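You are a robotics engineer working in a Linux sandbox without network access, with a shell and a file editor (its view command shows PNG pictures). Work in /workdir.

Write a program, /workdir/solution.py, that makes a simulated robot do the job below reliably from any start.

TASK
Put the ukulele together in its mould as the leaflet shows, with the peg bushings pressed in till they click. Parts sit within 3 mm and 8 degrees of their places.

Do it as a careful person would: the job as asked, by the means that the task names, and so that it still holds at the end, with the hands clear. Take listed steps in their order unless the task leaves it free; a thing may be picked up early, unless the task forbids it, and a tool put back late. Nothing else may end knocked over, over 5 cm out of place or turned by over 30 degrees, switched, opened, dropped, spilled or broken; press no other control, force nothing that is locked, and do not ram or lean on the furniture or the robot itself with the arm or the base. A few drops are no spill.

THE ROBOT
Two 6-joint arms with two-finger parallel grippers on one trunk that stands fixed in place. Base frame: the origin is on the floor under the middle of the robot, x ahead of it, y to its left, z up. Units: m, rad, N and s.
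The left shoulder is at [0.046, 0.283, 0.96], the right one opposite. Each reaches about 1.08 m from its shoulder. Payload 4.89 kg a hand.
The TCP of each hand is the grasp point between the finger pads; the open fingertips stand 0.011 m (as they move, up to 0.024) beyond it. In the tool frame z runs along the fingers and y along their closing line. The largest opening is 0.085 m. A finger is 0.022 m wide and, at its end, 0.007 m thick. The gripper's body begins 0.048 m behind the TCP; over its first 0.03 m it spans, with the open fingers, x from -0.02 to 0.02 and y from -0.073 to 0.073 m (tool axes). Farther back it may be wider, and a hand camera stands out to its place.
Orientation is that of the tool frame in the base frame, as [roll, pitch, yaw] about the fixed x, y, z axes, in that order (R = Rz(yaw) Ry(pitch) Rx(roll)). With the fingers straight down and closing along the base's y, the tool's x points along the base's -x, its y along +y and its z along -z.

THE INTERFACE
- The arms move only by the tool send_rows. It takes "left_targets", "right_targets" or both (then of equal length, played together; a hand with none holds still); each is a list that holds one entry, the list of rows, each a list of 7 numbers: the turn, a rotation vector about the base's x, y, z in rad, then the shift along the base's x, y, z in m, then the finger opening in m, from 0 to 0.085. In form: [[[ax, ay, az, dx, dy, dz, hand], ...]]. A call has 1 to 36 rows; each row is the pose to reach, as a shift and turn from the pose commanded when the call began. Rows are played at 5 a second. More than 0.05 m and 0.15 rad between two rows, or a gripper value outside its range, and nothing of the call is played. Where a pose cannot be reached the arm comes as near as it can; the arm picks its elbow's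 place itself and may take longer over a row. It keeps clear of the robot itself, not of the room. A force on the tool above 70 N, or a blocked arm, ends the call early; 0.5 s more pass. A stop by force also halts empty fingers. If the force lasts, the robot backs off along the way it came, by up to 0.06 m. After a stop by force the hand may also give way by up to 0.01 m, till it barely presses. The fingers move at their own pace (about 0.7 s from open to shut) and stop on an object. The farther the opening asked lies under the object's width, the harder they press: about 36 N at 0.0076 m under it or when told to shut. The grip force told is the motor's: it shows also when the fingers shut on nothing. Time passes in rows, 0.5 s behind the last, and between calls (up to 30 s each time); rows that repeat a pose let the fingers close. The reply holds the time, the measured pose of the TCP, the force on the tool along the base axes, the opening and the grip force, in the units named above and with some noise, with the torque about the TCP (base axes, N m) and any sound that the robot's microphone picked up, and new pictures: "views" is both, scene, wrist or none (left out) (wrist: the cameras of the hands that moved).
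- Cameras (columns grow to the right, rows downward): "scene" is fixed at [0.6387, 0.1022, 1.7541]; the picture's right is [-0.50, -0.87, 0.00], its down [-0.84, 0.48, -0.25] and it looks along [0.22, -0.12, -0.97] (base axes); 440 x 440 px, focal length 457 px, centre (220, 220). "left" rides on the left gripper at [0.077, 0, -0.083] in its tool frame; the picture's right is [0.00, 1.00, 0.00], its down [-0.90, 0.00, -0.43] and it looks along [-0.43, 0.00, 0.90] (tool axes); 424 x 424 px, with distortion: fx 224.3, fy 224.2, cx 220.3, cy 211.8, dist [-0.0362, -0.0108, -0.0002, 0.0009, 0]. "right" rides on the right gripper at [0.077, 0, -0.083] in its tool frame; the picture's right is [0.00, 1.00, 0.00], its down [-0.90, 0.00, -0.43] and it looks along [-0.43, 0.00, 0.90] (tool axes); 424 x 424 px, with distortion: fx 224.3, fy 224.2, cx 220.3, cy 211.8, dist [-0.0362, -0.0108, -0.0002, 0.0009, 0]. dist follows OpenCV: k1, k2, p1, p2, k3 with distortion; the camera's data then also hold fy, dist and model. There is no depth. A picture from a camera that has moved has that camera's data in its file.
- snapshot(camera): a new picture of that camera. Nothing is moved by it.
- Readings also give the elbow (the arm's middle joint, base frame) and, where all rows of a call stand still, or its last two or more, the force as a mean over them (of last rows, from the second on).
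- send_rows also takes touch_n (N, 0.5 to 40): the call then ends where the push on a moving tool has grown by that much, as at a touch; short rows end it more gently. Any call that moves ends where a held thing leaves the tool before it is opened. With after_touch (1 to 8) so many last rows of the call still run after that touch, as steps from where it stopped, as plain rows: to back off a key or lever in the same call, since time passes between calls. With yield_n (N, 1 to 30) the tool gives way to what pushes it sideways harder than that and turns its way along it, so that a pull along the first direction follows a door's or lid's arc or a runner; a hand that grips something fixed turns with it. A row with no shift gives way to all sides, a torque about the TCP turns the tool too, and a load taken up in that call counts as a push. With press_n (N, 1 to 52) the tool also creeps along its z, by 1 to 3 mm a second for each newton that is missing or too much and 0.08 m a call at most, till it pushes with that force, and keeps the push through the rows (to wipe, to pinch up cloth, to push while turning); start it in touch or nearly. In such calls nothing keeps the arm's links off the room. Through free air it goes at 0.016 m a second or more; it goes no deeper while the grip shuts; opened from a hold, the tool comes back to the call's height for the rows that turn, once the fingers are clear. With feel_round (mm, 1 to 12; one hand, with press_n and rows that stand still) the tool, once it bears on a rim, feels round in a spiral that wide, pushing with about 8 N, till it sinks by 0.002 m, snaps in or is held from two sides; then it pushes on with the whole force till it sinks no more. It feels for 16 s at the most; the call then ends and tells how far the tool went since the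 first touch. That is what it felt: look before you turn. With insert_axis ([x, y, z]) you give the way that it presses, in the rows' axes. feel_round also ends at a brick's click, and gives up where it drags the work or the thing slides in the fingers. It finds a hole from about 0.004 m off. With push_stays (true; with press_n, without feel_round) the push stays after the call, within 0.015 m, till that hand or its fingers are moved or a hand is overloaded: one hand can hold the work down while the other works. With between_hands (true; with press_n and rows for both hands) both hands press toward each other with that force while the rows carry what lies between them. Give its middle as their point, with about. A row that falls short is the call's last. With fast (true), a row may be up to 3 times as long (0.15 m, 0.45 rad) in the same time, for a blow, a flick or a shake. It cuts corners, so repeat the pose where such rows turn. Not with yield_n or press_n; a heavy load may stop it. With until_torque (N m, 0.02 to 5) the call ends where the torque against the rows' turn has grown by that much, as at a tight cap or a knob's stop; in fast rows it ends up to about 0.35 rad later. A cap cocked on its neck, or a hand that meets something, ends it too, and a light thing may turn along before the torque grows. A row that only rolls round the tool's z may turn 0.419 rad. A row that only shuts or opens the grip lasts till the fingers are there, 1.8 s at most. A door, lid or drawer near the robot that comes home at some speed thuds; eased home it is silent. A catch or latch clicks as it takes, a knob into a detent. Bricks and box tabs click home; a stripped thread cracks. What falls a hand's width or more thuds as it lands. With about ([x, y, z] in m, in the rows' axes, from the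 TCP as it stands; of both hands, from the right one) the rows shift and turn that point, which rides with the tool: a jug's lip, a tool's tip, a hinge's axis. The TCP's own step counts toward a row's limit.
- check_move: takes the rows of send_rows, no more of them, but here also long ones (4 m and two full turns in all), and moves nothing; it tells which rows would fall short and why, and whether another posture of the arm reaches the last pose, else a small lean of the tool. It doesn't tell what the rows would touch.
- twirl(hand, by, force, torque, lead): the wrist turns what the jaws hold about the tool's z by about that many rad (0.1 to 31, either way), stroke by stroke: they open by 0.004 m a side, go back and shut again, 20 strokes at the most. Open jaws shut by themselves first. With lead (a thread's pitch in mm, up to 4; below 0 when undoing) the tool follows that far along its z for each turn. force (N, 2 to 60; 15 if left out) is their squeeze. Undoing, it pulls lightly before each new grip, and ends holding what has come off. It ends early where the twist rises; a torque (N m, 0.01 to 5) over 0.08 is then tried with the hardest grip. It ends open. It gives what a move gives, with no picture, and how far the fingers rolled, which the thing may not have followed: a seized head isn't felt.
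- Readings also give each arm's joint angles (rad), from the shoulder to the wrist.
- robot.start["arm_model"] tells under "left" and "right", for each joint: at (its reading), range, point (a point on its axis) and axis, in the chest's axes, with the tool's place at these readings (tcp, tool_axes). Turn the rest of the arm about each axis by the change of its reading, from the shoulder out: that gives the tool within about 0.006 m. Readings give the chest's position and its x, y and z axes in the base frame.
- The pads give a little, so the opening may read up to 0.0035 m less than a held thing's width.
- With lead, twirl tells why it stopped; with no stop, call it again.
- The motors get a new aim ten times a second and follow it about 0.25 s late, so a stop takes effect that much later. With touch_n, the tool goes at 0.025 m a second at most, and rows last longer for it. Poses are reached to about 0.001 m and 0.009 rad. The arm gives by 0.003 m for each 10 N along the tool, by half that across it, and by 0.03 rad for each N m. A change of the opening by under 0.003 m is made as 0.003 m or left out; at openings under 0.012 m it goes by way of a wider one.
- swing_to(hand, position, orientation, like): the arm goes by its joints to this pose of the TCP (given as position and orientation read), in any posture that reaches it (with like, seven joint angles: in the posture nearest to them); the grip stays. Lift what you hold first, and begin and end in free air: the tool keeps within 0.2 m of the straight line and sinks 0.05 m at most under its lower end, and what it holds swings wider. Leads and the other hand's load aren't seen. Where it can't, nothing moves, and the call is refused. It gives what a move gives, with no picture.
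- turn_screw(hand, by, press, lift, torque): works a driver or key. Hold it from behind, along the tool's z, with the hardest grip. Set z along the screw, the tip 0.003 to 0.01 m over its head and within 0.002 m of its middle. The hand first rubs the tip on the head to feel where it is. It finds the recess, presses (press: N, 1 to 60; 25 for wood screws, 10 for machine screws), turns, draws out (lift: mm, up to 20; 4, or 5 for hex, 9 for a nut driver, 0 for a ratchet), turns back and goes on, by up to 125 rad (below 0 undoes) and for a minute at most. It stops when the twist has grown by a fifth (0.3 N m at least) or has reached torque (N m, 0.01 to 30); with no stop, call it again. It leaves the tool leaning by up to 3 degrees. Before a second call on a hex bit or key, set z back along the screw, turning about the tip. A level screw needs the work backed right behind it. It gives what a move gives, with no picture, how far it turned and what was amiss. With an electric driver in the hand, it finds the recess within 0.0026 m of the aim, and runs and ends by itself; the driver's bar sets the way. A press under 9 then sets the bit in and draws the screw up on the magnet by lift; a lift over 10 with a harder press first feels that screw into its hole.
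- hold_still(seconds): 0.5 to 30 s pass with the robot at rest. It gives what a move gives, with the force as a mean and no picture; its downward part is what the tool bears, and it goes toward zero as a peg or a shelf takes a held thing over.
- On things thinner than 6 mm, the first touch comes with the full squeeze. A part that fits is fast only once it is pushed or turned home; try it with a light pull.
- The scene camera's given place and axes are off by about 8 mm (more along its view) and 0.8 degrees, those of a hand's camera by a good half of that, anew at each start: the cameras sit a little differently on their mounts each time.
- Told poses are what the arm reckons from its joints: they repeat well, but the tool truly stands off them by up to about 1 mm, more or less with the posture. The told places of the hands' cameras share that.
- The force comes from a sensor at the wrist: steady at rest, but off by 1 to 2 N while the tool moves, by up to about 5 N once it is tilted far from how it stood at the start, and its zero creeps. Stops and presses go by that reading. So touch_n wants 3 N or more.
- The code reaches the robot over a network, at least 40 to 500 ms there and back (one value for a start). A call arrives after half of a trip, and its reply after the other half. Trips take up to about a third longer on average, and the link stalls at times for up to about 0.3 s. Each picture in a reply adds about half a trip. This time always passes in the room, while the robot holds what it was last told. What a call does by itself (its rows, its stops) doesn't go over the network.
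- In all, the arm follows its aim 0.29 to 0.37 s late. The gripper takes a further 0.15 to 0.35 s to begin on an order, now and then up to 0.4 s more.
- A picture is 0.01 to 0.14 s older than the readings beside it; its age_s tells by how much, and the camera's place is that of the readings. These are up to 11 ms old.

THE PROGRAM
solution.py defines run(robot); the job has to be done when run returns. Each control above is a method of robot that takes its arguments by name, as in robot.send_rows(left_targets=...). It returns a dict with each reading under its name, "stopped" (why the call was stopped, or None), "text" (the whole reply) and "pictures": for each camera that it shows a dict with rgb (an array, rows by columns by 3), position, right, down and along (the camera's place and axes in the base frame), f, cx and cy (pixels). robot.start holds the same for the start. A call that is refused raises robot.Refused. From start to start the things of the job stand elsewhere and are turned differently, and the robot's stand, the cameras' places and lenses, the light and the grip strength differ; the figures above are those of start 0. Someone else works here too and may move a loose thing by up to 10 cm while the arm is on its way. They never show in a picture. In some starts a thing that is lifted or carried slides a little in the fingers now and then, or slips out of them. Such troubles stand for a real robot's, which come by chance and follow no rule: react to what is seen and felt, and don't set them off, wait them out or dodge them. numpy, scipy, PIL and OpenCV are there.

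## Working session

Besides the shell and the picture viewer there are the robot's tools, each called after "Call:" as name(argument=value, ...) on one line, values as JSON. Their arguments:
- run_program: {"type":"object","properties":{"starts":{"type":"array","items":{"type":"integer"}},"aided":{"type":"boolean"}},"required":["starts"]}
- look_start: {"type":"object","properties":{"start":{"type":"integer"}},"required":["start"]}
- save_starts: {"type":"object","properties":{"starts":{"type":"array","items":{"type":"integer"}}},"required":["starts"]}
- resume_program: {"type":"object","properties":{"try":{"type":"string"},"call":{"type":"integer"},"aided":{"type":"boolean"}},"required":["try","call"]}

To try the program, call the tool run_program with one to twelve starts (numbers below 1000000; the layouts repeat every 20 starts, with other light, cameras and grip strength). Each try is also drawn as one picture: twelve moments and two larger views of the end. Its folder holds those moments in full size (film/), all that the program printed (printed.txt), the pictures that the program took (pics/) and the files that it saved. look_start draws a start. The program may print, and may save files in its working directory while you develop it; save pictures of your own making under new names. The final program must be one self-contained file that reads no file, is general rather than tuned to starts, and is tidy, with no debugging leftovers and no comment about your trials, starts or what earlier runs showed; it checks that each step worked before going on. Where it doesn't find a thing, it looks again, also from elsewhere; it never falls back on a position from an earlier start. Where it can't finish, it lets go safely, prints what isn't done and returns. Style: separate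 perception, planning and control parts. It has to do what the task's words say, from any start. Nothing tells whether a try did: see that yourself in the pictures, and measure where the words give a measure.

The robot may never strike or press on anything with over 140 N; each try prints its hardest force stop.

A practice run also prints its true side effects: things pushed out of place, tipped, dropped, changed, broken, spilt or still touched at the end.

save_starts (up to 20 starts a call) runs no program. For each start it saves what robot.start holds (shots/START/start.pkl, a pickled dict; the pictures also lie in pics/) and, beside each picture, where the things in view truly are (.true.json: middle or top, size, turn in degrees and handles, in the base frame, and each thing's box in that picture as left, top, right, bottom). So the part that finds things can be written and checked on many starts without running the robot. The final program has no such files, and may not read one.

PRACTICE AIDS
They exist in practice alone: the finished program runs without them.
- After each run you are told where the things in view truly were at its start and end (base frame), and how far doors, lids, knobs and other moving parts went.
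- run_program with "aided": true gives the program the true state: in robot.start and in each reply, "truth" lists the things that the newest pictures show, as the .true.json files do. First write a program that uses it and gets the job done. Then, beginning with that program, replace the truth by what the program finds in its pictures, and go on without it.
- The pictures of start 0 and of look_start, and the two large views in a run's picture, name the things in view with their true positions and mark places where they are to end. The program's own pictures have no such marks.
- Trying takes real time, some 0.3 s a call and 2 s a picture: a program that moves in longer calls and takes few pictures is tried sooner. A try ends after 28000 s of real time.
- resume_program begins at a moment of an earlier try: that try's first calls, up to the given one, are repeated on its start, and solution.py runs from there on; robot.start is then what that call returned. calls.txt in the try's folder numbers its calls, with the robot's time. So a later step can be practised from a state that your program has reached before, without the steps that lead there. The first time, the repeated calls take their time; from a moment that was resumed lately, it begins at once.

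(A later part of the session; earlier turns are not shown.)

```bash
cd /workdir/dev; cat src/o_grips.py src/n_relief.py src/p_braces.py
```

```text
RELEASE_GAP = 6 * MM
STEP_BACK = 0.022


@dataclass(eq=False)
class Grip:
    """A way to hold a part: the pinch, the tool's pose in the part's frame and a cost for a poor bite."""
    pinch: Pinch
    tool: Pose
    cost: float = 0.0

    def __post_init__(self):
        self.point, self.width = np.array(self.pinch.point) * MM, self.pinch.width * MM
        self.opening = min(self.width + self.pinch.gap * MM, WIDEST)
        self.slack = min(self.width + RELEASE_GAP, WIDEST)

    def lean(self, pose):
        return np.arccos(np.clip(-pose.R[2] @ self.tool.R[:, 2], -1, 1))

    def suits(self, pose):
        """Whether, with the part in this pose, the tool comes from above and closes about level."""
        return self.lean(pose) < 63 * DEG and abs(pose.R[2] @ self.tool.R[:, 1]) < 0.25

    @cached_property
    def awkwardness(self):
        """Low if, with the part upright, the tool stands steeply and the camera looks straight down."""
        sight = unit(self.tool(CAMERA_MOUNT.p) - self.point)
        return ((np.arccos(sight[2]) / (20 * DEG)) ** 2 + (self.lean(Pose()) / (30 * DEG)) ** 2
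                + self.pinch.cost + self.cost)


@dataclass
class Plan:
    """Which hand takes a part to the goal and how; if the other hand fetches it, with what grip and where they meet."""
    side: str
    grip: Grip
    goal: Pose
    fetch: Grip | None = None
    meeting: Pose | None = None


def other_side(side):
    return "left" if side == "right" else "right"


def closing_lines(pinch):
    if pinch.closing is None:
        return [heading(angle) for angle in np.arange(0, 360, 15) * DEG]
    return [pinch.closing, -pinch.closing]


def pinching(point, R, width, depth):
    """The tool pose that has the point well inside the pads, whose lowest corner is depth under it."""
    inset = min(depth / (abs(R[2, 0]) + abs(R[2, 2])), FINGER_WIDTH / 2)
    return Pose(point - R @ [-np.sign(R[2, 0]) * (FINGER_WIDTH / 2 - inset), 0, fingertip(width) - inset], R)


def grips_from_above(kind, pose, shallow=1.0):
    """All usual grips by which the part may be taken as it lies."""
    for pinch in kind.pinches:
        point = pose(np.array(pinch.point) * MM)
        for closing in closing_lines(pinch):
            across = pose.R @ closing
            if abs(across[2]) < (0.5 if kind.is_long else 0.2):
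                down = unit(across * across[2] - Z)
                for lean in np.arange(-46, 47, 4) * DEG:
                    along = turn(across * lean) @ down
                    R = np.c_[np.cross(across, along), across, along]
                    tool = pinching(point, R, pinch.width * MM, pinch.depth * shallow * MM)
                    yield Grip(pinch, pose.inv @ tool)


@lru_cache(maxsize=None)
def side_grips(kind):
    """The grips from all round that a part which has fallen over is turned by. The pads touch only its pinch."""
    grips = []
    for pinch in kind.side_pinches:
        point, width = np.array(pinch.point) * MM, pinch.width * MM
        for across, angle, x, inset in product(closing_lines(pinch), np.arange(0, 360, 5) * DEG,
                                               (0, 5.5, -5.5, 8.5, -8.5), (4, 2) if kind.is_round else (4, 2, 1)):
            along = turn(across * angle) @ -Z
            R = np.c_[np.cross(across, along), across, along]
            tool = Pose(point - R @ [x * MM, 0, fingertip(width) - inset * MM], R)
            body = tool.inv(part_cloud(kind))
            wide = body[np.abs(body[:, 1]) > width / 2 + 0.3 * MM]
            if not np.any((np.abs(wide[:, 0]) < FINGER_WIDTH / 2 + 0.5 * MM) & (wide[:, 2] < fingertip(width) + 0.5 * MM)):
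                grips.append(Grip(pinch, tool, 6 / inset + abs(x) / 10))
    return grips


def pinched(grip, tool):
    """The tool's pose in the part's frame once the closing pads have centred and squared the part."""
    R = tool.R
    if grip.pinch.closing is not None:
        R = turn_between(R[:, 1], grip.tool.R[:, 1]) @ R
    lever = tool.inv(grip.point) * (1, 0, 1)
    return Pose(grip.point - R @ lever, R)


def stepped_back(tool, rise, back=STEP_BACK):
    """The pose from which the camera sees what was between the fingers."""
    return tool.shifted(way_out(tool) * rise - back * ahead(tool))


def backed(tool, distance):
    return tool.shifted(-tool.R[:, 2] * distance)


def overlap(tool, openings, relief, own=None, room=4):
    """How much higher the hand has to stay to clear the relief; infinite if it meets the part's own."""
    most = -np.inf
    for opening in openings:
        fingers, rest = map(tool, hand_cloud(round(opening / MM)))
        if own and own.clearance(rest, room) < room * MM:
            return np.inf
        most = max(most, 0.4 * MM - relief.clearance(fingers, 1), room * MM - relief.clearance(rest, room))
    return most


def strain(model, tool, rise, reserve=1.0):
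    """How far the wrist is from its usual spin; infinite if this pose or the view of it is out of reach."""
    if not model.reaches(tool, tool.shifted(way_out(tool) * rise), stepped_back(tool, rise + 0.01), reserve=reserve):
        return np.inf
    return 0.4 * abs(model.posture(tool)[5] + 2.6)


def seats_of(step, host):
    """The poses that the part may take in its host."""
    turns = step.kind.turns or 24
    return [host @ step.seat @ Pose(R=turn(Z * 2 * np.pi * k / turns)) for k in range(turns)]


def free_place(bench, relief, model):
    """The most open place on the bench that is near to an arm."""
    places = bench.places(np.arange(-370, 240, 10), np.arange(-255, -100, 10))
    crowding = sum(weight * np.minimum(relief.height(places, margin) - bench.floor, most)
                   for margin, most, weight in ((30, 0.003, 300), (45, 0.04, 4), (80, 0.04, 3)))
    return places[np.argmin(crowding + np.linalg.norm(places - model.base, axis=1))]


class Planner:
    """Chooses how a part is held, so that the hand fits both where it lies and where it goes."""

    def __init__(self, bench, models, thing, step, host):
        self.bench, self.models, self.thing, self.kind, self.step = bench, models, thing, thing.kind, step
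        self.seats = seats_of(step, host)
        self.relief = bench.relief(without=thing)
        self.own, self.own_seated = (Relief(bench.floor, Thing(self.kind, pose).pieces) for pose in (thing.pose, self.seats[0]))
        for name in ("grips", "taking", "seating", "direct", "onward"):
            setattr(self, name, lru_cache(maxsize=None)(getattr(self, name)))

    def grips(self, pose):
        """Groups of the grips that may take the part in this pose, the likelier first."""
        usual = [list(grips_from_above(self.kind, pose, shallow)) for shallow in (1.0, 0.7)]
        return usual * (self.kind in BRACES or pose.tilt < 0.6) + [[grip for grip in side_grips(self.kind) if grip.suits(pose)]]

    def taking(self, side, grip, pose):
        """The cost of taking the part in this pose. A pose that is only planned needs more reach to spare."""
        tool, is_here = pose @ grip.tool, pose is self.thing.pose
        cost = strain(self.models[side], tool, 0.045, 1 if is_here else 3)
        if cost < np.inf and overlap(tool, (grip.width, grip.opening), self.relief, self.own if is_here else None) <= 0:
            return cost
        return np.inf

    def seating(self, side, grip):
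        """The cost and the seat for the easiest way to put the part in with this grip."""
        if grip.lean(Pose()) > 61 * DEG or not grip.pinch.steady:
            return np.inf, None
        costs = [strain(self.models[side], seat @ grip.tool, self.step.entry * MM + 0.02) for seat in self.seats]
        for k in np.argsort(costs):
            if costs[k] < np.inf and overlap(self.seats[k] @ grip.tool, (grip.width, grip.slack),
                                             self.relief, self.own_seated) <= self.step.early * MM:
                return costs[k] + grip.awkwardness, self.seats[k]
        return np.inf, None

    def direct(self, pose):
        """The best plan that takes the part from this pose to its seat, or None."""
        best, lowest = None, np.inf
        for grips in self.grips(pose):
            for grip, side in product(sorted(grips, key=lambda grip: grip.awkwardness), self.models):
                if grip.pinch.steady and grip.lean(Pose()) < 61 * DEG and grip.awkwardness < lowest:
                    if (cost := self.taking(side, grip, pose)) < lowest:
                        effort, seat = self.seating(side, grip)
                        if cost + effort < lowest:
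                            best, lowest = Plan(side, grip, seat), cost + effort
            if best:
                return best
        return self.two_handed(pose) if self.kind in BRACES else None

    def two_handed(self, pose):
        """A plan in which one hand fetches the part and hands it to the other."""
        upright = list(grips_from_above(self.kind, Pose()))
        for side in ("right", "left"):
            firsts = [(cost, grip) for grip in self.grips(pose)[0] if (cost := self.taking(other_side(side), grip, pose)) < np.inf]
            seconds = [(*self.seating(side, grip), grip) for grip in upright if firsts]
            pairs = [(a + b, fetch, grip, seat) for a, fetch in firsts for b, seat, grip in seconds
                     if b < np.inf and abs(fetch.point[1] - grip.point[1]) > 0.035]
            for _, fetch, grip, seat in sorted(pairs, key=lambda pair: pair[0]):
                if hands_apart(fetch, grip) and (meeting := self.meeting(side, fetch, grip)):
                    return Plan(side, grip, seat, fetch, meeting)
        return None

    def meeting(self, side, fetch, grip):
        """A pose for the part low over the bench's front at which both hands reach it from above."""
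        left, right = (grip, fetch) if side == "left" else (fetch, grip)
        across = Y * np.sign(left.point[1] - right.point[1])
        up = -unit((fetch.tool.R[:, 2] + grip.tool.R[:, 2]) * (1, 0, 1))
        bulk = np.concatenate([part_cloud(self.kind), *(way.tool(points) for way in (fetch, grip) for points in hand_cloud(24))])
        for place, yaw in product(self.bench.places((-200, -120, -40), (-205,)), np.array([0, 15, -15, 30, -30]) * DEG):
            pose = clear_of(self.relief, Pose(place, turn(Z * yaw) @ np.array([np.cross(across, up), across, up])), bulk, 7 * MM)
            if max(strain(self.models[side], pose @ grip.tool, 0.06, 3),
                   strain(self.models[other_side(side)], pose @ fetch.tool, 0.06, 3)) < np.inf:
                return pose
        return None

    @cached_property
    def stops(self):
        """Poses in which the part may be set down on its way: on its stand, on the open bench or across a rail."""
        kind, bench = self.kind, self.bench
        if kind.stand:
            return [bench.homes[kind]] if kind in bench.homes else []
        yaws = np.array([0, 180, 90, 270, *range(30, 360, 90), *range(60, 360, 90)]) * DEG + bench.mould.yaw
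        lies = [R for R in kind.lies if R[2, 2] > -0.5 and (R[2, 2] < 0.5 or kind not in (PEG, PIN))]
        places = [free_place(bench, self.relief, model) for model in self.models.values()]
        stops = [Pose.level(place, yaw) @ standing(kind, 0, R) for R, place, yaw in product(lies, places, yaws)]
        for riser in bench.of_kind(SOUNDBOARD.stand, False) * (kind in (NUT, SADDLE)):
            rails = [Pose(riser.pose(rail.mean(0) * (1, 1, 2) - 0.02 * Y), riser.pose.R) for rail in riser.kind.pieces[:2]]
            stops += [rail @ Pose.level((0, 0, 0), yaw) @ standing(kind, 0, lies[1]) for rail in rails for yaw in (-np.pi / 2, np.pi / 2)]
        return stops

    def setting(self, side, grip, stop):
        """The cost of setting the part down at a stop. Unless it is to stand there, it may fall a little."""
        tool = stop @ grip.tool
        if not grip.suits(stop) or strain(self.models[side], tool, 0.03, 2) == np.inf:
            return np.inf
        fall = max(0.0, overlap(tool, (grip.width, grip.slack), self.relief))
        return fall / (2 * MM) if fall < (2 * MM if stop.tilt < 0.1 else 12 * MM) else np.inf

    def transfer(self, pose, stop):
        """The best plan that takes the part from this pose to a stop, or None."""
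        best, lowest = None, np.inf
        grips = [(grip.cost + grip.pinch.cost + (grip.lean(pose) ** 2 + grip.lean(stop) ** 2) / 0.3, grip)
                 for grips in self.grips(pose) for grip in grips if grip.suits(stop)]
        for (cost, grip), side in product(sorted(grips, key=lambda entry: entry[0]), self.models):
            if cost < lowest and self.taking(side, grip, pose) < np.inf:
                if (cost := cost + self.setting(side, grip, stop)) < lowest:
                    best, lowest = Plan(side, grip, stop), cost
        return best

    def onward(self, pose, stages):
        """The first move of a way to the seat by so many stops, or None."""
        if not stages:
            return self.direct(pose)
        return next((plan for stop in self.stops if stop is not pose and self.onward(stop, stages - 1)
                     and (plan := self.transfer(pose, stop))), None)

    def detour(self):
        """A plan that sets the part down in a better pose; failing that, in any other on the open bench."""
        here = self.thing.pose
        return (self.onward(here, 1) or self.onward(here, 2)
                or next(filter(None, (self.transfer(here, stop) for stop in self.stops)), None))


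def hands_apart(fetch, grip):
    """Whether two hands that hold one part stay clear of each other as they come and go."""
    giver, taker = (np.concatenate(hand_cloud(round(way.opening / MM) + 6)) for way in (fetch, grip))
    tree, taker = cKDTree(fetch.tool(giver[::7])), grip.tool(taker)
    if tree.query(taker[::7], distance_upper_bound=0.02)[0].min() < 0.016:
        return False
    return cKDTree(fetch.tool(giver)).query(taker, distance_upper_bound=0.02)[0].min() > 0.016


def cloud(pieces, pitch):
    """Points all over convex pieces, about a pitch apart."""
    found = []
    for piece in pieces:
        faces = piece[ConvexHull(piece, qhull_options="QJ").simplices]
        count = int(np.ptp(piece, axis=0).max() / pitch) + 2
        shares = np.array([(i, j, count - i - j) for i in range(count + 1) for j in range(count + 1 - i)]) / count
        points = np.r_[piece, (shares @ faces).reshape(-1, 3)]
        found.append(points[np.unique(np.floor(points / pitch), axis=0, return_index=True)[1]])
        found.append(piece)
    return np.concatenate(found)


@lru_cache(maxsize=None)
def hand_cloud(opening_mm):
    """Points on the two fingers, and on the rest of the hand."""
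    pieces = hand_pieces(opening_mm * MM)
    return cloud(pieces[:4], 2 * MM), cloud(pieces[4:] + [CAMERA_HOUSING], 8 * MM)


@lru_cache(maxsize=None)
def part_cloud(kind):
    return cloud(kind.pieces, max(kind.radius / 15, 2 * MM))


def straight(start, end, pace):
    """Poses along a straight line, at most a pace apart."""
    distance, angle = start.apart(end)
    count = int(max(distance / pace, angle / 0.12)) + 1
    return [start.toward(end, k / count) for k in range(1, count + 1)]


def paced(poses, pace):
    """Evenly spread poses along the way through the given ones, at most a pace apart."""
    steps = np.array([a.apart(b) for a, b in zip(poses, poses[1:])]) / (pace, 0.1)
    marks = np.r_[0, np.cumsum(steps.max(1) + 1e-6)]
    places = np.interp(np.linspace(0, marks[-1], int(marks[-1]) + 2)[1:-1], marks, np.arange(len(poses)))
    return [poses[int(place)].toward(poses[int(place) + 1], place % 1) for place in places] + poses[-1:]


def clear_of(relief, pose, points, margin):
    """The pose, raised if need be so that the points are the margin above everything."""
    return pose.shifted(Z * max(0.0, margin - relief.clearance(pose(points), 4)))


def high_route(model, relief, start, end, points):
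    """A quick route that rises enough for the points, given in the tool frame, to pass well over everything."""
    def raised(pose, level):
        return model.in_reach(pose.shifted(Z * max(0.0, level - pose(points)[:, 2].min())))

    for level in relief.heights.min() + np.arange(0.0, 0.26, 0.025):
        first, last = raised(start, level), raised(end, level)
        across = model.route(first, last)
        checked = [first] + across
        checked += [a.toward(b, 0.5) for a, b in zip(checked, across)]
        if all(relief.clearance(pose(points), 10) > 0.018 for pose in checked):
            break
    rise = model.route(start, first) if np.linalg.norm(first.p - start.p) > MM else []
    sink = model.route(last, end) if np.linalg.norm(last.p - end.p) > MM else []
    return rise + rise[-1:] + across + across[-1:] * bool(sink) + sink


def even_path(bench, relief, start, end):
    """The corners of a path that keeps to even ground within easy reach."""
    grid = bench.places(np.arange(-400, 300, 10), np.arange(-300, 160, 10))
    nodes = np.r_[[start, end], grid]
    around = nodes[:, None] + np.array([heading(angle) for angle in np.arange(0, 360, 30) * DEG]) * 0.012
    u, v, _ = bench.mould.inv(nodes).T / MM
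    toll = (1 + 5 * np.minimum((relief.height(nodes, 22) - relief.height(around).min(1)) / 0.03, 1.5)
            + 5 * (v > -35) + 20 * ((v < -265) | (u < -390) | (u > 250)))
    a, b = cKDTree(nodes[:, :2]).query_pairs(0.024, output_type="ndarray").T
    costs = (np.linalg.norm((nodes[a] - nodes[b])[:, :2], axis=1) + 1e-6) * (toll[a] + toll[b])
    graph = coo_matrix((costs, (a, b)), shape=(len(nodes),) * 2)
    onward, path = dijkstra(graph, directed=False, indices=1, return_predecessors=True)[1], [0]
    while path[-1] != 1:
        path.append(onward[path[-1]] if onward[path[-1]] >= 0 else 1)
    return nodes[path]


def low_route(model, relief, start, end, path, points):
    """A slow route for a load: the TCP follows the path, and the points keep just over the relief."""
    first, last = model.posture(start), model.posture(end)
    pitch = turn_vector(turn_between(end.R[2], start.R[2]))
    swing = (last - first) @ (1, 0, 0, 0, 0, -1)
    yaw = swing + wrap(Pose(R=end.R @ turn(-pitch) @ start.R.T).yaw - swing)
    marks = np.r_[0, np.cumsum(np.linalg.norm(np.diff(path[:, :2], axis=0), axis=1) + 1e-6)]
    shares = np.linspace(0, 1, int(max(marks[-1] / 0.004, abs(yaw) / 0.04, np.linalg.norm(pitch) / 0.04)) + 2)
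    poses = []
    for share in shares:
        place = [np.interp(share * marks[-1], marks, path[:, axis]) for axis in (0, 1)]
        pose = Pose(np.r_[place, start.toward(end, share).p[2]], turn(Z * yaw * share) @ start.R @ turn(pitch * share))
        poses.append(model.in_reach(pose) if 0 < share < 1 else pose)
    least = np.array([pose.p[2] + 6 * MM - relief.clearance(pose(points), 8) for pose in poses])
    least[[0, -1]] = np.maximum(least[[0, -1]], (start.p[2], end.p[2]))
    heights = np.max(least - 0.004 * np.abs(np.subtract.outer(*[np.arange(len(poses))] * 2)), axis=1)
    across = [model.in_reach(pose.at_height(height), 0.3) for pose, height in zip(poses, heights)]
    return (straight(start, across[0], 0.007) + paced(across, 0.01)
            + (straight(across[-1], end, 0.007) if heights[-1] > end.p[2] + MM else [end]))


# The braces lie too far off for a square grip, so they are first brought to the free bench beyond
# the mould's head. This is the place there for a brace's near end, in the mould's frame.
LANDING = Pose.level(np.array([-388, 5, 0]) * MM, np.pi / 2 + 24 * DEG)
SHOVE_GOAL = -330 * MM


@dataclass
class Ferry:
    """A slanted grip on a brace: where the tool takes it and where it sets it down."""
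    tool: Pose
    opening: float
    landing: Pose


def plan_ferry(bench, model, brace):
    """The least slanted grip that has a good bite on the brace, or None."""
    relief = bench.relief(without=brace)
    frame, half = lying_frame(brace.kind, brace.pose)
    landed = bench.mould @ LANDING @ Pose(half * (0, -1, 1))
    best, lowest = None, np.inf
    for along, lean in product(np.arange(half[1] - 0.009, 0, -0.008), np.arange(0, 41, 8) * DEG):
        for roll in np.arange(0, 36) * DEG:
            local, opening, bite = slanted(half, along, lean, roll, -3 * MM)
            if model.reaches(tool := frame @ local, tool.shifted(way_out(tool) * 0.02)):
                break
        else:
            continue
        rise = max(0.0, 1.0 * MM - relief.clearance(tool(hand_cloud(round(opening / MM))[0]), 1))
        local, opening, bite = slanted(half, along, lean, roll, rise - 3 * MM)
        spare = bite / MM - 2 - roll / (8 * DEG)
        cost = roll / (10 * DEG) - min(spare, 3)
        tool, landing = frame @ local, landed @ Pose(R=turn(Y * roll)) @ local
        landing = clear_of(relief, landing, hand_cloud(round(opening / MM))[0], 0.5 * MM)
        if (spare > 0 and cost < lowest and model.reaches(tool, landing.shifted(Z * 0.02))
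                and all(overlap(pose, (opening,), relief) <= 0 for pose in (tool, landing))):
            best, lowest = Ferry(tool, opening, landing), cost
    return best


def slanted(half, along, lean, roll, rise):
    """A rolled tool in a brace's lying frame, its opening, and how far the upper pad overlaps the brace.

    The lower pad's tip stands by 'rise' above the brace's underside.
    """
    gap, rolled = 1.8 * MM, turn(-Y * roll)
    R = rolled @ leaning(-np.pi / 2, lean)
    corner = np.array([-half[0] - gap - min(rise, 0) * np.tan(roll), along, rise - half[2]])
    across, _, bite = (half - corner) @ rolled
    opening = max(across + gap, 0.0125)
    return Pose(corner - R @ [-FINGER_WIDTH / 2, -np.sign(R[0, 1]) * opening / 2, fingertip(opening)], R), opening, bite


def strokes(bench, brace):
    """Ways to move a brace with a fingertip, best first, as (starts, way, length, depths).

    A brace beyond the rack's middle is pulled round by its end. Any other is pushed lengthwise from
    behind or, where there is no room for that, dragged by its top.
    """
    frame, half = lying_frame(brace.kind, brace.pose)
    across, along = unit(frame.R.T[:2] * (1, 1, 0))
    tail = frame(half * (0, -1, 1))
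    length = np.clip(bench.mould.inv(tail)[0] - 2 * half[1] - SHOVE_GOAL, 0.03, 0.12)
    tops = tail + np.outer(np.arange(0.008, 2 * half[1], 0.012), frame.R[:, 1])
    pull = ([frame(half - Y * 0.008)], -across, 0.032, (4 * MM, 2.5 * MM))
    push = ([tail], along, length, (6.5 * MM, 4 * MM, 2.5 * MM))
    return [pull if bench.mould.inv(frame.p)[1] > 0.09 else push, (tops, along, length, (1.5 * MM,))]


def plan_shove(bench, model, brace):
    """The poses of the longest stroke by which the shut fingers move a brace nearer, or None."""
    relief, own = bench.relief(without=brace), Relief(bench.floor, brace.pieces)
    for starts, way, length, depths in strokes(bench, brace):
        best = []
        for start, depth, spin, azimuth in product(starts, depths, (0, -20, -40), (8, 0, -15, -30, -45)):
            points = start + np.outer(np.arange(0, length, 0.004), way)
            poses = list(takewhile(lambda pose: overlap(pose, (0,), relief, room=2) <= 0,
                                   shoving(model, points, azimuth * DEG, spin * DEG, depth)))
            if len(poses) > len(best) + 2:
                backs = [poses[0].shifted(-way * back) for back in np.arange(0, 12, 0.5) * MM]
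                behind = [pose for pose in backs if len(starts) > 1 or own.clearance(pose(hand_cloud(0)[0]), 2) > 0]
                if behind and overlap(behind[0], (0,), relief, room=2) <= 0:
                    best = behind[:1] + poses[1:]
        if len(best) > 5:
            return best
    return None


def shoving(model, points, azimuth, spin, depth):
    """Tool poses, as steep as the reach allows, whose foremost corner hangs a depth under each point."""
    corners = np.array([(-FINGER_WIDTH / 2, y, fingertip(0)) for y in (-0.007, 0.007)])
    leans = np.arange(10, 50) * DEG
    for point in points:
        for lean in leans:
            R = leaning(azimuth, lean) @ turn(Z * spin)
            pose = Pose(point - R @ corners[np.argmax(corners @ R[1])] - R[:, 2] * depth / R[2, 2], R)
            if model.reaches(pose, pose.shifted(X * 5 * MM)):
                break
        else:
            return
        leans = lean + np.arange(-2, 3) * DEG
        yield pose


def rocking(kind, far, side, roll=20 * DEG):
    """The way of a brace into its notches, which leave it almost no play, in the frame of its seat.

    It enters rolled and with the far end lower, so that one corner finds its notch with room to spare.
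    That corner goes to the notch's back, the other end comes down, and the brace is laid against
    one cheek and set upright. 'far' and 'side' are the signs of that corner's y and x.
    """
    half = kind.corners.max(0) * (side, far, 0)

    def stance(roll, lift, inset, short, depth):
        R = turn(-X * far * lift * MM / abs(2 * half[1])) @ turn(Y * side * roll)
        return Pose(half + np.array([-side * inset, -far * short, BRACE_SECTION[1] - depth]) * MM - R @ half, R)

    deep = 4.2
    entry = [stance(roll, 11, 1.6, 1.3, depth) for depth in (-3, deep)]
    way = [entry[-1], stance(roll, 11, 1.6, -1.1, deep), stance(roll, 2, 1.6, -1.1, deep)]
    way += [stance(angle, 2 * angle / roll, deep * np.tan(angle) - 1.5, -1.1, deep) for angle in np.linspace(roll, 0, 8)]
    way += [stance(0, 0, -0.2, -0.2, deep)]
    return entry, [pose for a, b in zip(way, way[1:]) for pose in straight(a, b, 1.2 * MM)]
```

```bash
cd /workdir/dev; cat src/h_bench.py src/i_astray.py; cat cs.py
```

```text
MOUNT_PRIOR = np.array([4, 4, 8, 7, 7, 7]) * MM


def fit_fingers(picture):
    """How a hand's camera sits, from the look of its fingers alone, as a twist of the mount."""
    views = [(picture, finger_edges(picture.opening), lambda twist: CAMERA_MOUNT.nudged(twist).inv)]
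    sideways = (-7, -3.5, 0, 3.5, 7)
    starts = [np.r_[x, y, z, 0, 0, 0] * MM for x in sideways for y in sideways for z in (-14, -7, 0, 7, 14)]
    fits = [fit_edges(views, MOUNT_PRIOR * (1, 1, 1, 0, 0, 0), (4, 2), start) for start in starts]
    fits = [fit_edges(views, MOUNT_PRIOR, (3, 2, 1.5), fit.values) for fit in sorted(fits, key=lambda f: -f.match)[:8]]
    return max(fits, key=lambda fit: fit.match).values


def calibrate(pictures, mould):
    """Finds how a hand's camera sits, and where the mould stands, from several views of it."""
    fingers = [picture.twin(uncovered=True) for picture in pictures[:3]]
    twist = fit_fingers(fingers[0])
    for picture in pictures:
        picture.aim(CAMERA_MOUNT.nudged(twist))
    middle = mould(MOULD.middle)
    stances = [standing(MOULD, mould.p[2] + step) for step in np.arange(-30, 31, 7.5) * MM]
    yaws = mould.yaw + np.arange(-4, 4.1, 0.5) * DEG
    mould = Search(pictures, MOULD, middle - 0.045, middle + 0.045).best(stances, yaws=yaws)[0][1]
    views = [(picture, finger_edges(picture.opening), lambda v: CAMERA_MOUNT.nudged(v[:6]).inv) for picture in fingers]
    views += [(picture, MOULD.shape,
               lambda v, tool=picture.tool: (tool @ CAMERA_MOUNT.nudged(v[:6])).inv @ mould.nudged(v[6:]))
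              for picture in pictures]
    fit = fit_edges(views, np.r_[MOUNT_PRIOR, sureness(5, 5, 0.03, 1)], (6, 4, 3, 2, 1.5, 1.5), np.r_[twist, np.zeros(6)])
    found = mould.nudged(fit.values[6:])
    return CAMERA_MOUNT.nudged(fit.values[:6]), Pose.level(found.p, found.yaw), fit


@dataclass(eq=False)
class Thing:
    """Something on the bench. A part is 'astray' if it doesn't stand as the kit is laid out."""
    kind: Kind
    pose: Pose
    seated: bool = False
    astray: bool = False

    @property
    def shape(self):
        return self.kind.look(self.pose) if self.astray else self.kind.shape.above(self.kind.pocket)

    @property
    def middle(self):
        return self.pose(self.kind.middle)

    @property
    def pieces(self):
        return [self.pose(piece) for piece in self.kind.pieces]


class Relief:
    """How high things stand on the bench, as a map."""

    def __init__(self, floor, pieces):
        corners = np.concatenate(pieces)[:, :2]
        self.corner, self.size = corners.min(0) - 0.09, np.int32((np.ptp(corners, axis=0) + 0.18) / MM)
        self.heights = np.full(self.size[::-1], floor, np.float32)
        for piece in sorted(pieces, key=lambda piece: piece[:, 2].max()):
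            outline = cv2.convexHull(np.int32((piece[:, :2] - self.corner) / MM * 16))
            cv2.fillConvexPoly(self.heights, outline, float(max(piece[:, 2].max(), floor)), shift=4)
        self.widened = {0: self.heights}

    def height(self, points, margin_mm=0):
        """The height of the highest thing within the margin of each point."""
        if margin_mm not in self.widened:
            form = cv2.MORPH_ELLIPSE if margin_mm <= 10 else cv2.MORPH_RECT
            self.widened[margin_mm] = cv2.dilate(self.heights, cv2.getStructuringElement(form, (2 * margin_mm + 1,) * 2))
        cells = np.clip(np.rint((points[..., :2] - self.corner) / MM).astype(int), 0, self.size - 1)
        return self.widened[margin_mm][cells[..., 1], cells[..., 0]]

    def clearance(self, points, margin_mm=0):
        return float(np.min(points[..., 2] - self.height(points, margin_mm)))


def cover(picture, things, level):
    """Hides what the things cover of all that lies under this level."""
    picture.hide(Pose(), [np.maximum(piece, (-9, -9, level)) for thing in things for piece in thing.pieces
                          if piece[:, 2].max() > level + 1.5 * MM], margin=1)


def best_views(pictures, point, count=3):
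    return sorted(pictures, key=lambda picture: -picture.view_of(point))[:count]


def lying_frame(kind, pose):
    """Axes at a brace's middle, with y along it toward the robot's left and z up, and its half sizes."""
    along = pose.R[:, 1] * np.sign(pose.R[:, 1] @ (-0.4, 1, 0))
    up = max(pose.R.T[::2], key=lambda axis: abs(axis[2]))
    up = up * np.sign(up[2])
    frame = Pose(pose(kind.middle), np.c_[np.cross(along, up), along, up])
    return frame, frame.inv(pose(kind.corners)).max(0)


def rested(kind, pose, ground):
    """The pose in which a brace at this place comes to rest on the ground."""
    frame, half = lying_frame(kind, pose)
    marks = np.linspace(-half[1], half[1], 81)
    heights = ground.height(frame(np.outer(marks, Y)), 1)
    slopes = np.tan(np.arange(-20, 20.1, 0.1) * DEG)
    levels = (heights - np.outer(slopes, marks)).max(1)
    best = np.argmin(levels + 1e-3 * np.abs(slopes))
    R = turn(Z * (bearing(frame.R[:, 1]) - np.pi / 2)) @ turn(X * np.arctan(slopes[best]))
    return Pose(np.r_[frame.p[:2], levels[best] + half[2]], R) @ frame.inv @ pose


def evenness(picture, kind, pose):
    """Near 1 if a brace's top has one colour from end to end, and that colour ends with it."""
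    frame, half = lying_frame(kind, pose)
    marks = np.r_[np.linspace(-1, 1, 30) * (half[1] - 2.5 * MM), np.array([-1, 1]) * (half[1] + 4 * MM)]
    pixels = picture.project(frame(np.outer(marks, Y) + half * Z))
    colours, shown = picture.sample(picture.log, pixels), picture.shows(pixels)
    if shown[:30].sum() < 10:
        return 0.3
    change = colours - np.median(colours[:30][shown[:30]], axis=0)
    alike = (np.ptp(change, axis=1) < 0.12) & (np.abs(change.mean(1)) < 0.25)
    return alike[:30][shown[:30]].mean() ** 3 * 0.6 ** np.sum(alike[30:] | ~shown[30:])


def spot(pictures, kind, bench, low, high, count, earlier=()):
    """The poses of up to count parts that stand as they are laid out, between two corners, best first."""
    prior, stances, ground = sureness(3, 0.3, kind.slant, 5), bench.stances(kind), bench.relief()
    starts = Search(pictures, kind, low, high, earlier).best(stances, count + 4)
    if kind in BRACES:
        middle = starts[0][1](kind.middle)
        near = Search(pictures, kind, middle - 0.015, middle + 0.015)
        starts += [near.best([stance])[0] for stance in stances]
    found = []
    for score, pose in starts:
        if score > 0.35:
            views = best_views(pictures, pose(kind.middle))
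            for spans in [(5, 3), (3, 2, 1.5)][kind not in BRACES:]:
                pose = rested(kind, pose, ground) if kind in BRACES else pose
                pose, fit = refit(kind.shape.above(kind.pocket), pose, pivot_of(kind, pose), views, prior, spans)
            if fit.match > kind.likeness and fit.seen > 15:
                even = max(evenness(view, kind, pose) for view in views) if kind in BRACES else 1
                found.append((score * fit.match * even, pose))
    chosen = []
    for _, pose in sorted(found, key=lambda entry: -entry[0]):
        if all(np.linalg.norm(pose(kind.middle) - other(kind.middle)) > 0.007 for other in chosen):
            chosen.append(pose)
    return chosen[:count]


class Bench:
    """What is known to stand on the bench.

    'homes' are the poses of the big parts on their stands, and the 'album' shows the bench as it was found.
    Beyond the kit, to both sides, other things may stand: the 'CLUTTER'.
    """
    SEARCH_ORDER = [SOUNDBOARD, NECK, TRAY, FRETBOARD, RACK, LONG_BRACE, SHORT_BRACE, BRIDGE, SADDLE, NUT,
                    BUSHING, PEG, PIN]
    CLUTTER = [block(-550, -215, 300, 400, 0, 45), block(410, -100, 300, 600, 0, 45)]

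    def __init__(self, mould):
        self.mould, self.floor = mould, mould.p[2]
        self.things = [Thing(MOULD, mould, seated=True)]
        self.homes, self.album = {}, []
        corners = self.places((-400, 300), (-320, 160))
        self.area = corners.min(0), corners.max(0)

    def of_kind(self, kind, seated):
        return [thing for thing in self.things if thing.kind is kind and thing.seated == seated]

    def missing(self, kind):
        return (4 if kind in (PEG, BUSHING, PIN) else 1) - sum(thing.kind is kind for thing in self.things)

    def pieces(self, without=None):
        return [piece for thing in self.things if thing is not without for piece in thing.pieces]

    def relief(self, without=None):
        return Relief(self.floor, self.pieces(without))

    def places(self, along, across):
        """Points on the bench at all pairs of these distances (mm) from the mould's origin."""
        return self.mould(np.array(list(product(along, across, (0,)))) * MM)

    def stances(self, kind):
        found = [standing(kind, self.floor + rest * MM) for rest in kind.rests]
        if kind in BRACES:
            found += [standing(kind, self.floor + rest * MM, turn(Y * np.pi / 2)) for rest in (0, 8)]
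        return found

    def take_stock(self, pictures):
        """Looks in the pictures for all that is missing."""
        self.album += [picture.twin() for picture in pictures]
        hidden = []
        for kind in filter(self.missing, self.SEARCH_ORDER):
            for thing in self.things:
                if thing not in hidden and (thing.kind.pinches or thing.seated):
                    hidden.append(thing)
                    for picture in pictures:
                        picture.hide(thing.pose, thing.kind.pieces, margin=0)
            for pose in spot(pictures, kind, self, *self.area, self.missing(kind)):
                self.add(Thing(kind, pose))

    def add(self, thing):
        """Notes a part, and the stand under it. A peg hides its button, but its pocket holds that along the tray."""
        kind = thing.kind
        for tray in self.of_kind(TRAY, False):
            if kind is PEG and not thing.astray and thing.pose.p[2] > self.floor + 2 * MM:
                thing.pose = Pose.level(thing.pose.p, tray.pose.yaw)
        if kind.stand and kind not in self.homes and not thing.astray:
            self.homes[kind] = thing.pose
            self.things.append(Thing(kind.stand, Pose.level(thing.middle, self.mould.yaw).at_height(self.floor)))
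        self.things.append(thing)

    def blot(self, thing):
        """Takes a part out of the album, since it is not the bench's own."""
        for picture in self.album:
            picture.hide(thing.pose, thing.kind.pieces)


def relocate(thing, pictures, bench):
    """The pose of a loose thing that should still lie where it was; None if it doesn't."""
    kind = thing.kind
    for picture in pictures:
        cover(picture, [other for other in bench.things if other is not thing], thing.pose(kind.corners)[:, 2].max())
    yaw = 0 if kind.is_round and abs(thing.pose.R[2, 2]) > 0.9 else 2
    pose, fit = refit(thing.shape, thing.pose, pivot_of(kind, thing.pose), pictures,
                      sureness(2, 0.45, kind.slant, yaw), (6, 4, 2.5, 1.5, 1.5)[2 * thing.astray:])
    return pose if fit.match > 0.5 - 0.1 * thing.astray and fit.seen > 10 else None


def agreement(picture, shape, pose, span=1.0):
    """The share of a part's edges that show within a span (pixels); its ends count as much as its sides."""
    placed = picture.camera.inv @ pose
    edges = shape(placed.inv.p)
    edges = edges.only(picture.shows(picture.pixels(placed(edges.point))))
    if len(edges.point) < 3:
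        return 0.0
    edges, shares = balanced(edges)
    offset, weight = picture.find_edges(*picture.normals(edges, placed), edges.tint, max(span, 1.5))
    return float(shares @ ((np.abs(offset) < span) & (weight > 0.2)) / shares.sum())


def measure_held(picture, kind, expected, point, up):
    """The pose of a part that should be in the fingers, though it may have slid; None if it doesn't show.

    'up' is the direction in which the part was lifted off its ground; its place is surest that way.
    """
    across = picture.tool.R[:, 1]
    pivot = Pose(expected(point), np.c_[np.cross(across, up), across, up])
    shape, local = kind.in_hand or kind.shape.on_any_ground, pivot.inv @ expected
    sway = 2 * DEG if kind is PIN else 0.5 * DEG
    prior = np.array([1.5 * MM, 0.5 * MM, 0.4 * MM, sway, max(sway, 0.8 * DEG), 0.5 * DEG])
    pose = refit(shape, expected, pivot, [picture], prior, (4, 3, 2, 1.5, 1.5))[0]
    best = agreement(picture, shape, pose)
    if best < 0.8:
        pitches = range(-30, 31, 3) if kind in (PIN, *BRACES) else (0, -3, 3)
        slides = [np.array([x * MM, 0, z * MM, 0, pitch * DEG, 0])
                  for x, z, pitch in product(range(-8, 9, 2), (0, -2, -4, -6), pitches)]
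        slides.sort(key=lambda slide: np.linalg.norm(slide * (10, 0, 10, 0, 0.3, 0))
                    - agreement(picture, shape, pivot.nudged(slide) @ local, 2.5))
        needed = max(best + 0.15, 0.85) if best > 0.45 else 0.6
        for slide in slides[:6]:
            moved = pivot.nudged(slide)
            other = refit(shape, moved @ local, moved, [picture], prior * (1, 1, 3, 1, 2, 1), (3, 2, 1.5, 1.5))[0]
            if (score := agreement(picture, shape, other)) > needed:
                pose, best, needed = other, score, score + 0.02
    return pose if best > 0.45 else None


def measure_host(pictures, shape, pose, point):
    """Where a seated part is, as these pictures have it, most surely near the point."""
    prior = sureness(1.2, 0.6, 0.15, 0.3)
    found, fit = refit(shape, pose, Pose(point, pose.R), pictures, prior, (4, 3, 2, 1.5, 1.5))
    return found if fit.match > 0.4 and fit.seen > 10 else pose


def measure_seated(picture, step, seat):
    """The pose of a part that should be in its seat; None if it doesn't show there."""
    kind = step.kind
    yaw = 0 if kind.is_round else 2
    shape = kind.shape.above(step.sunk).on_any_ground
    pose = refit(shape, seat, pivot_of(kind, seat), [picture], sureness(1.5, 0.5, 0.3, yaw), (4, 3, 2, 1.5, 1.5))[0]
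    return pose if agreement(picture, shape, pose) > (0.7 if kind in BRACES else 0.45) else None


def middle_over_origin(kind, pose):
    return pose.shifted(-pose(kind.middle) * (1, 1, 0))


def climb(pictures, kind, pose, earlier):
    """Raises and tilts a pose, in ever smaller steps, toward where the part shows best."""
    middle = pose(kind.middle)
    reach, tilt = 0.012 + kind.radius / 5, min(0.3, 0.014 / kind.radius)
    near = Search(pictures, kind, middle - reach, middle + reach, earlier)
    for scale in (1, 1, 0.5, 0.25):
        pivot = pivot_of(kind, pose)
        twists = np.array(list(product((0,), (0,), *[(0, -1, 1)] * 3, (0,)))) * (0, 0, 0.007, tilt, tilt, 0) * scale
        stances = [middle_over_origin(kind, pivot.nudged(twist) @ pivot.inv @ pose) for twist in twists]
        pose = near.best(stances, yaws=np.array([0, -0.3, 0.3]) * tilt * scale, anyhow=True)[0][1]
    return pose


def likeness(pictures, thing):
    """How well a thing shows, as a mean over the pictures that have it in view."""
    shape = thing.shape if thing.astray else thing.shape.on_any_ground
    shares = [agreement(picture, shape, thing.pose) for picture in pictures if picture.view_of(thing.middle)]
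    return sum(shares) / max(len(shares), 1.5)


def is_borne(kind, pose, ground, slack, sunk=0.0):
    """Whether a part in this pose neither floats over the ground nor sticks in it."""
    points = pose(part_cloud(kind))
    return (ground.clearance(points, 3) < slack
            and np.percentile(points[:, 2] - ground.height(points), 20) > -slack - sunk)


def sightings(pictures, kind, bench, low, high, count):
    """Poses between two corners in which a part may lie, on any side and on any level, best first."""
    for picture, other in product(pictures, bench.things):
        if other.kind is kind:
            picture.hide(other.pose, kind.pieces)
    ground = bench.relief()
    top = ground.height(np.stack(np.meshgrid(*map(np.arange, low[:2], high[:2], (0.005, 0.005))), -1)).max()
    levels = np.arange(bench.floor, min(top + 0.006, bench.floor + 0.074), 0.0067)
    search = Search(pictures, kind, low, high, bench.album)
    found = [entry for R in kind.lies
             for entry in search.best([standing(kind, level, R) for level in levels], 2 * count, anyhow=True)]
    return [pose for _, pose in sorted(found, key=lambda entry: -entry[0])
            if is_borne(kind, pose, ground, 0.008 + kind.radius / 4)][:count]


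def rolled_level(kind, pose):
    """A round part's pose, rolled about its axis so that its x is level, or a peg's y if that is nearer."""
    if kind.is_round and abs(pose.R[2, 2]) < 0.97:
        return pose @ Pose(R=turn(Z * wrap(bearing(pose.R[2]) - np.pi / 2, np.pi / 2 if kind.turns else 2 * np.pi)))
    return pose


def laid_flat(kind, pose, ground):
    """The pose, squared to the nearest way in which the part can lie and set on the ground."""
    up = max((lie[2] for lie in kind.lies), key=lambda up: up @ pose.R[2])
    R = pose.R @ turn_between(up, pose.R[2])
    pose = Pose(pose(kind.middle) - R @ kind.middle, R)
    points = pose(part_cloud(kind))
    under = points[points[:, 2] < points[:, 2].min() + 2 * MM]
    return pose.shifted(Z * (np.percentile(ground.height(under), 80) - points[:, 2].min()))


def rediscover(pictures, kind, bench, around, seat, reach):
    """The likeliest place of a part that has come to lie anyhow near a point, as (score, thing).

    What shows in the album already is taken for the bench's own. Only near its seat may it stick in something.
    """
    ground, low, high = bench.relief(), around - reach, around + reach
    starts = sightings(pictures, kind, bench, low, high, 5)
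    guesses = [(0.08, Thing(kind, pose)) for pose in spot(pictures, kind, bench, low, high, 2, bench.album)]
    for start in starts + [seat] * bool(np.all(np.abs(seat(kind.middle) - around) < reach)):
        views, before = (best_views(group, start(kind.middle)) for group in (pictures, bench.album))

        def fitted(pose, prior):
            pose = refit(kind.look(pose), pose, pivot_of(kind, pose), views, prior, (3, 2, 1.5, 1.5))[0]
            spins = np.arange(0, 180, 8) * DEG if kind is PEG and pose.tilt < 0.2 else [0]
            things = [Thing(kind, rolled_level(kind, pose @ Pose(R=turn(Z * spin))), astray=True) for spin in spins]
            return max(things, key=lambda thing: likeness(views, thing))

        free = fitted(climb(views, kind, start, before), sureness(2, 2, 4, 3))
        guesses += [(0, free), *((0.06, fitted(laid_flat(kind, pose, ground), sureness(3, 0.4, 0.2, 5)))
                                 for pose in (start, free.pose))]
    best, found = 0.0, None
    for bonus, thing in guesses:
        views, before = (best_views(group, thing.middle) for group in (pictures, bench.album))
        score = bonus + likeness(views, thing) - max(0.0, likeness(before, thing) - 0.3)
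        sunk = 0.025 if np.linalg.norm(thing.middle - seat(kind.middle)) < 0.018 else kind.pocket * MM * (not thing.astray)
        DEBUG.append((score, is_borne(kind, thing.pose, ground, 3.5 * MM, sunk), bonus, thing.pose))
        if score > best and is_borne(kind, thing.pose, ground, 3.5 * MM, sunk):
            best, found = score, thing
    return best, found


DEBUG = []
exec(open('/workdir/dev/tk.py').read())
_r=open('/workdir/dev/rec.py').read()
exec(_r[_r.index('class Recorder'):_r.index('FITS = []')]); exec(_r[_r.index('def gd('):_r.index('_fit = Job.fit')])
def loadjob(fn):
    n,o=pickle.load(open(fn,'rb')); return unpack(o,None)
STEPS=leaflet()
def thaw(o,log):
    if isinstance(o,tuple) and o and isinstance(o[0],str):
        if o[0]=='#pic':
            r=log[o[1]][2]; d=list(r['pictures'].values())[0]; p=Picture(d,unpack(o[2],None),unpack(o[3],None),o[4]); p.clear=np.unpackbits(o[5])[:424*424].reshape(424,424).copy(); p.truth=r.get('truth',[]); p.call=o[1]; return p
        if o[0]=='#step': return [s for s in STEPS if s.kind.name==o[1] and np.allclose(s.place,o[2],atol=1.5)][0]
    if isinstance(o,list): return [thaw(v,log) for v in o]
    return unpack(o,None)
def cases(pattern,name,steps,first=False):
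    for d in sorted(glob.glob(f'/workdir/runs/{pattern}')):
        C=[c for c in pickle.load(open(d+'/cases.pkl','rb')) if c[0]==name and c[1] in steps]
        if first: C=[c for i,c in enumerate(C) if i==0 or C[i-1][1]!=c[1]]
        if C:
            log=pickle.load(open(d+'/log.pkl','rb'))[1]
            for c in C: yield d.split('start')[-1]+':%d'%c[1],thaw(c[2],log),unpack(c[3],None)
def logpic(job,log,k):
    """snapshot k of a log as a calibrated picture"""
    m,kw,r=log[k]; s=kw['camera']; a=job.arms[s]; d=r['pictures'][s]
    w=[x[2][s+'_gripper_width'] for x in log[:k] if x[0]!='snapshot'][-1]
    p=Picture(d,None,told_pose(d).shifted(a.offset)@a.told_mount.inv,w); p.aim(a.mount); p.truth=r.get('truth',[]); p.call=k; return p
```

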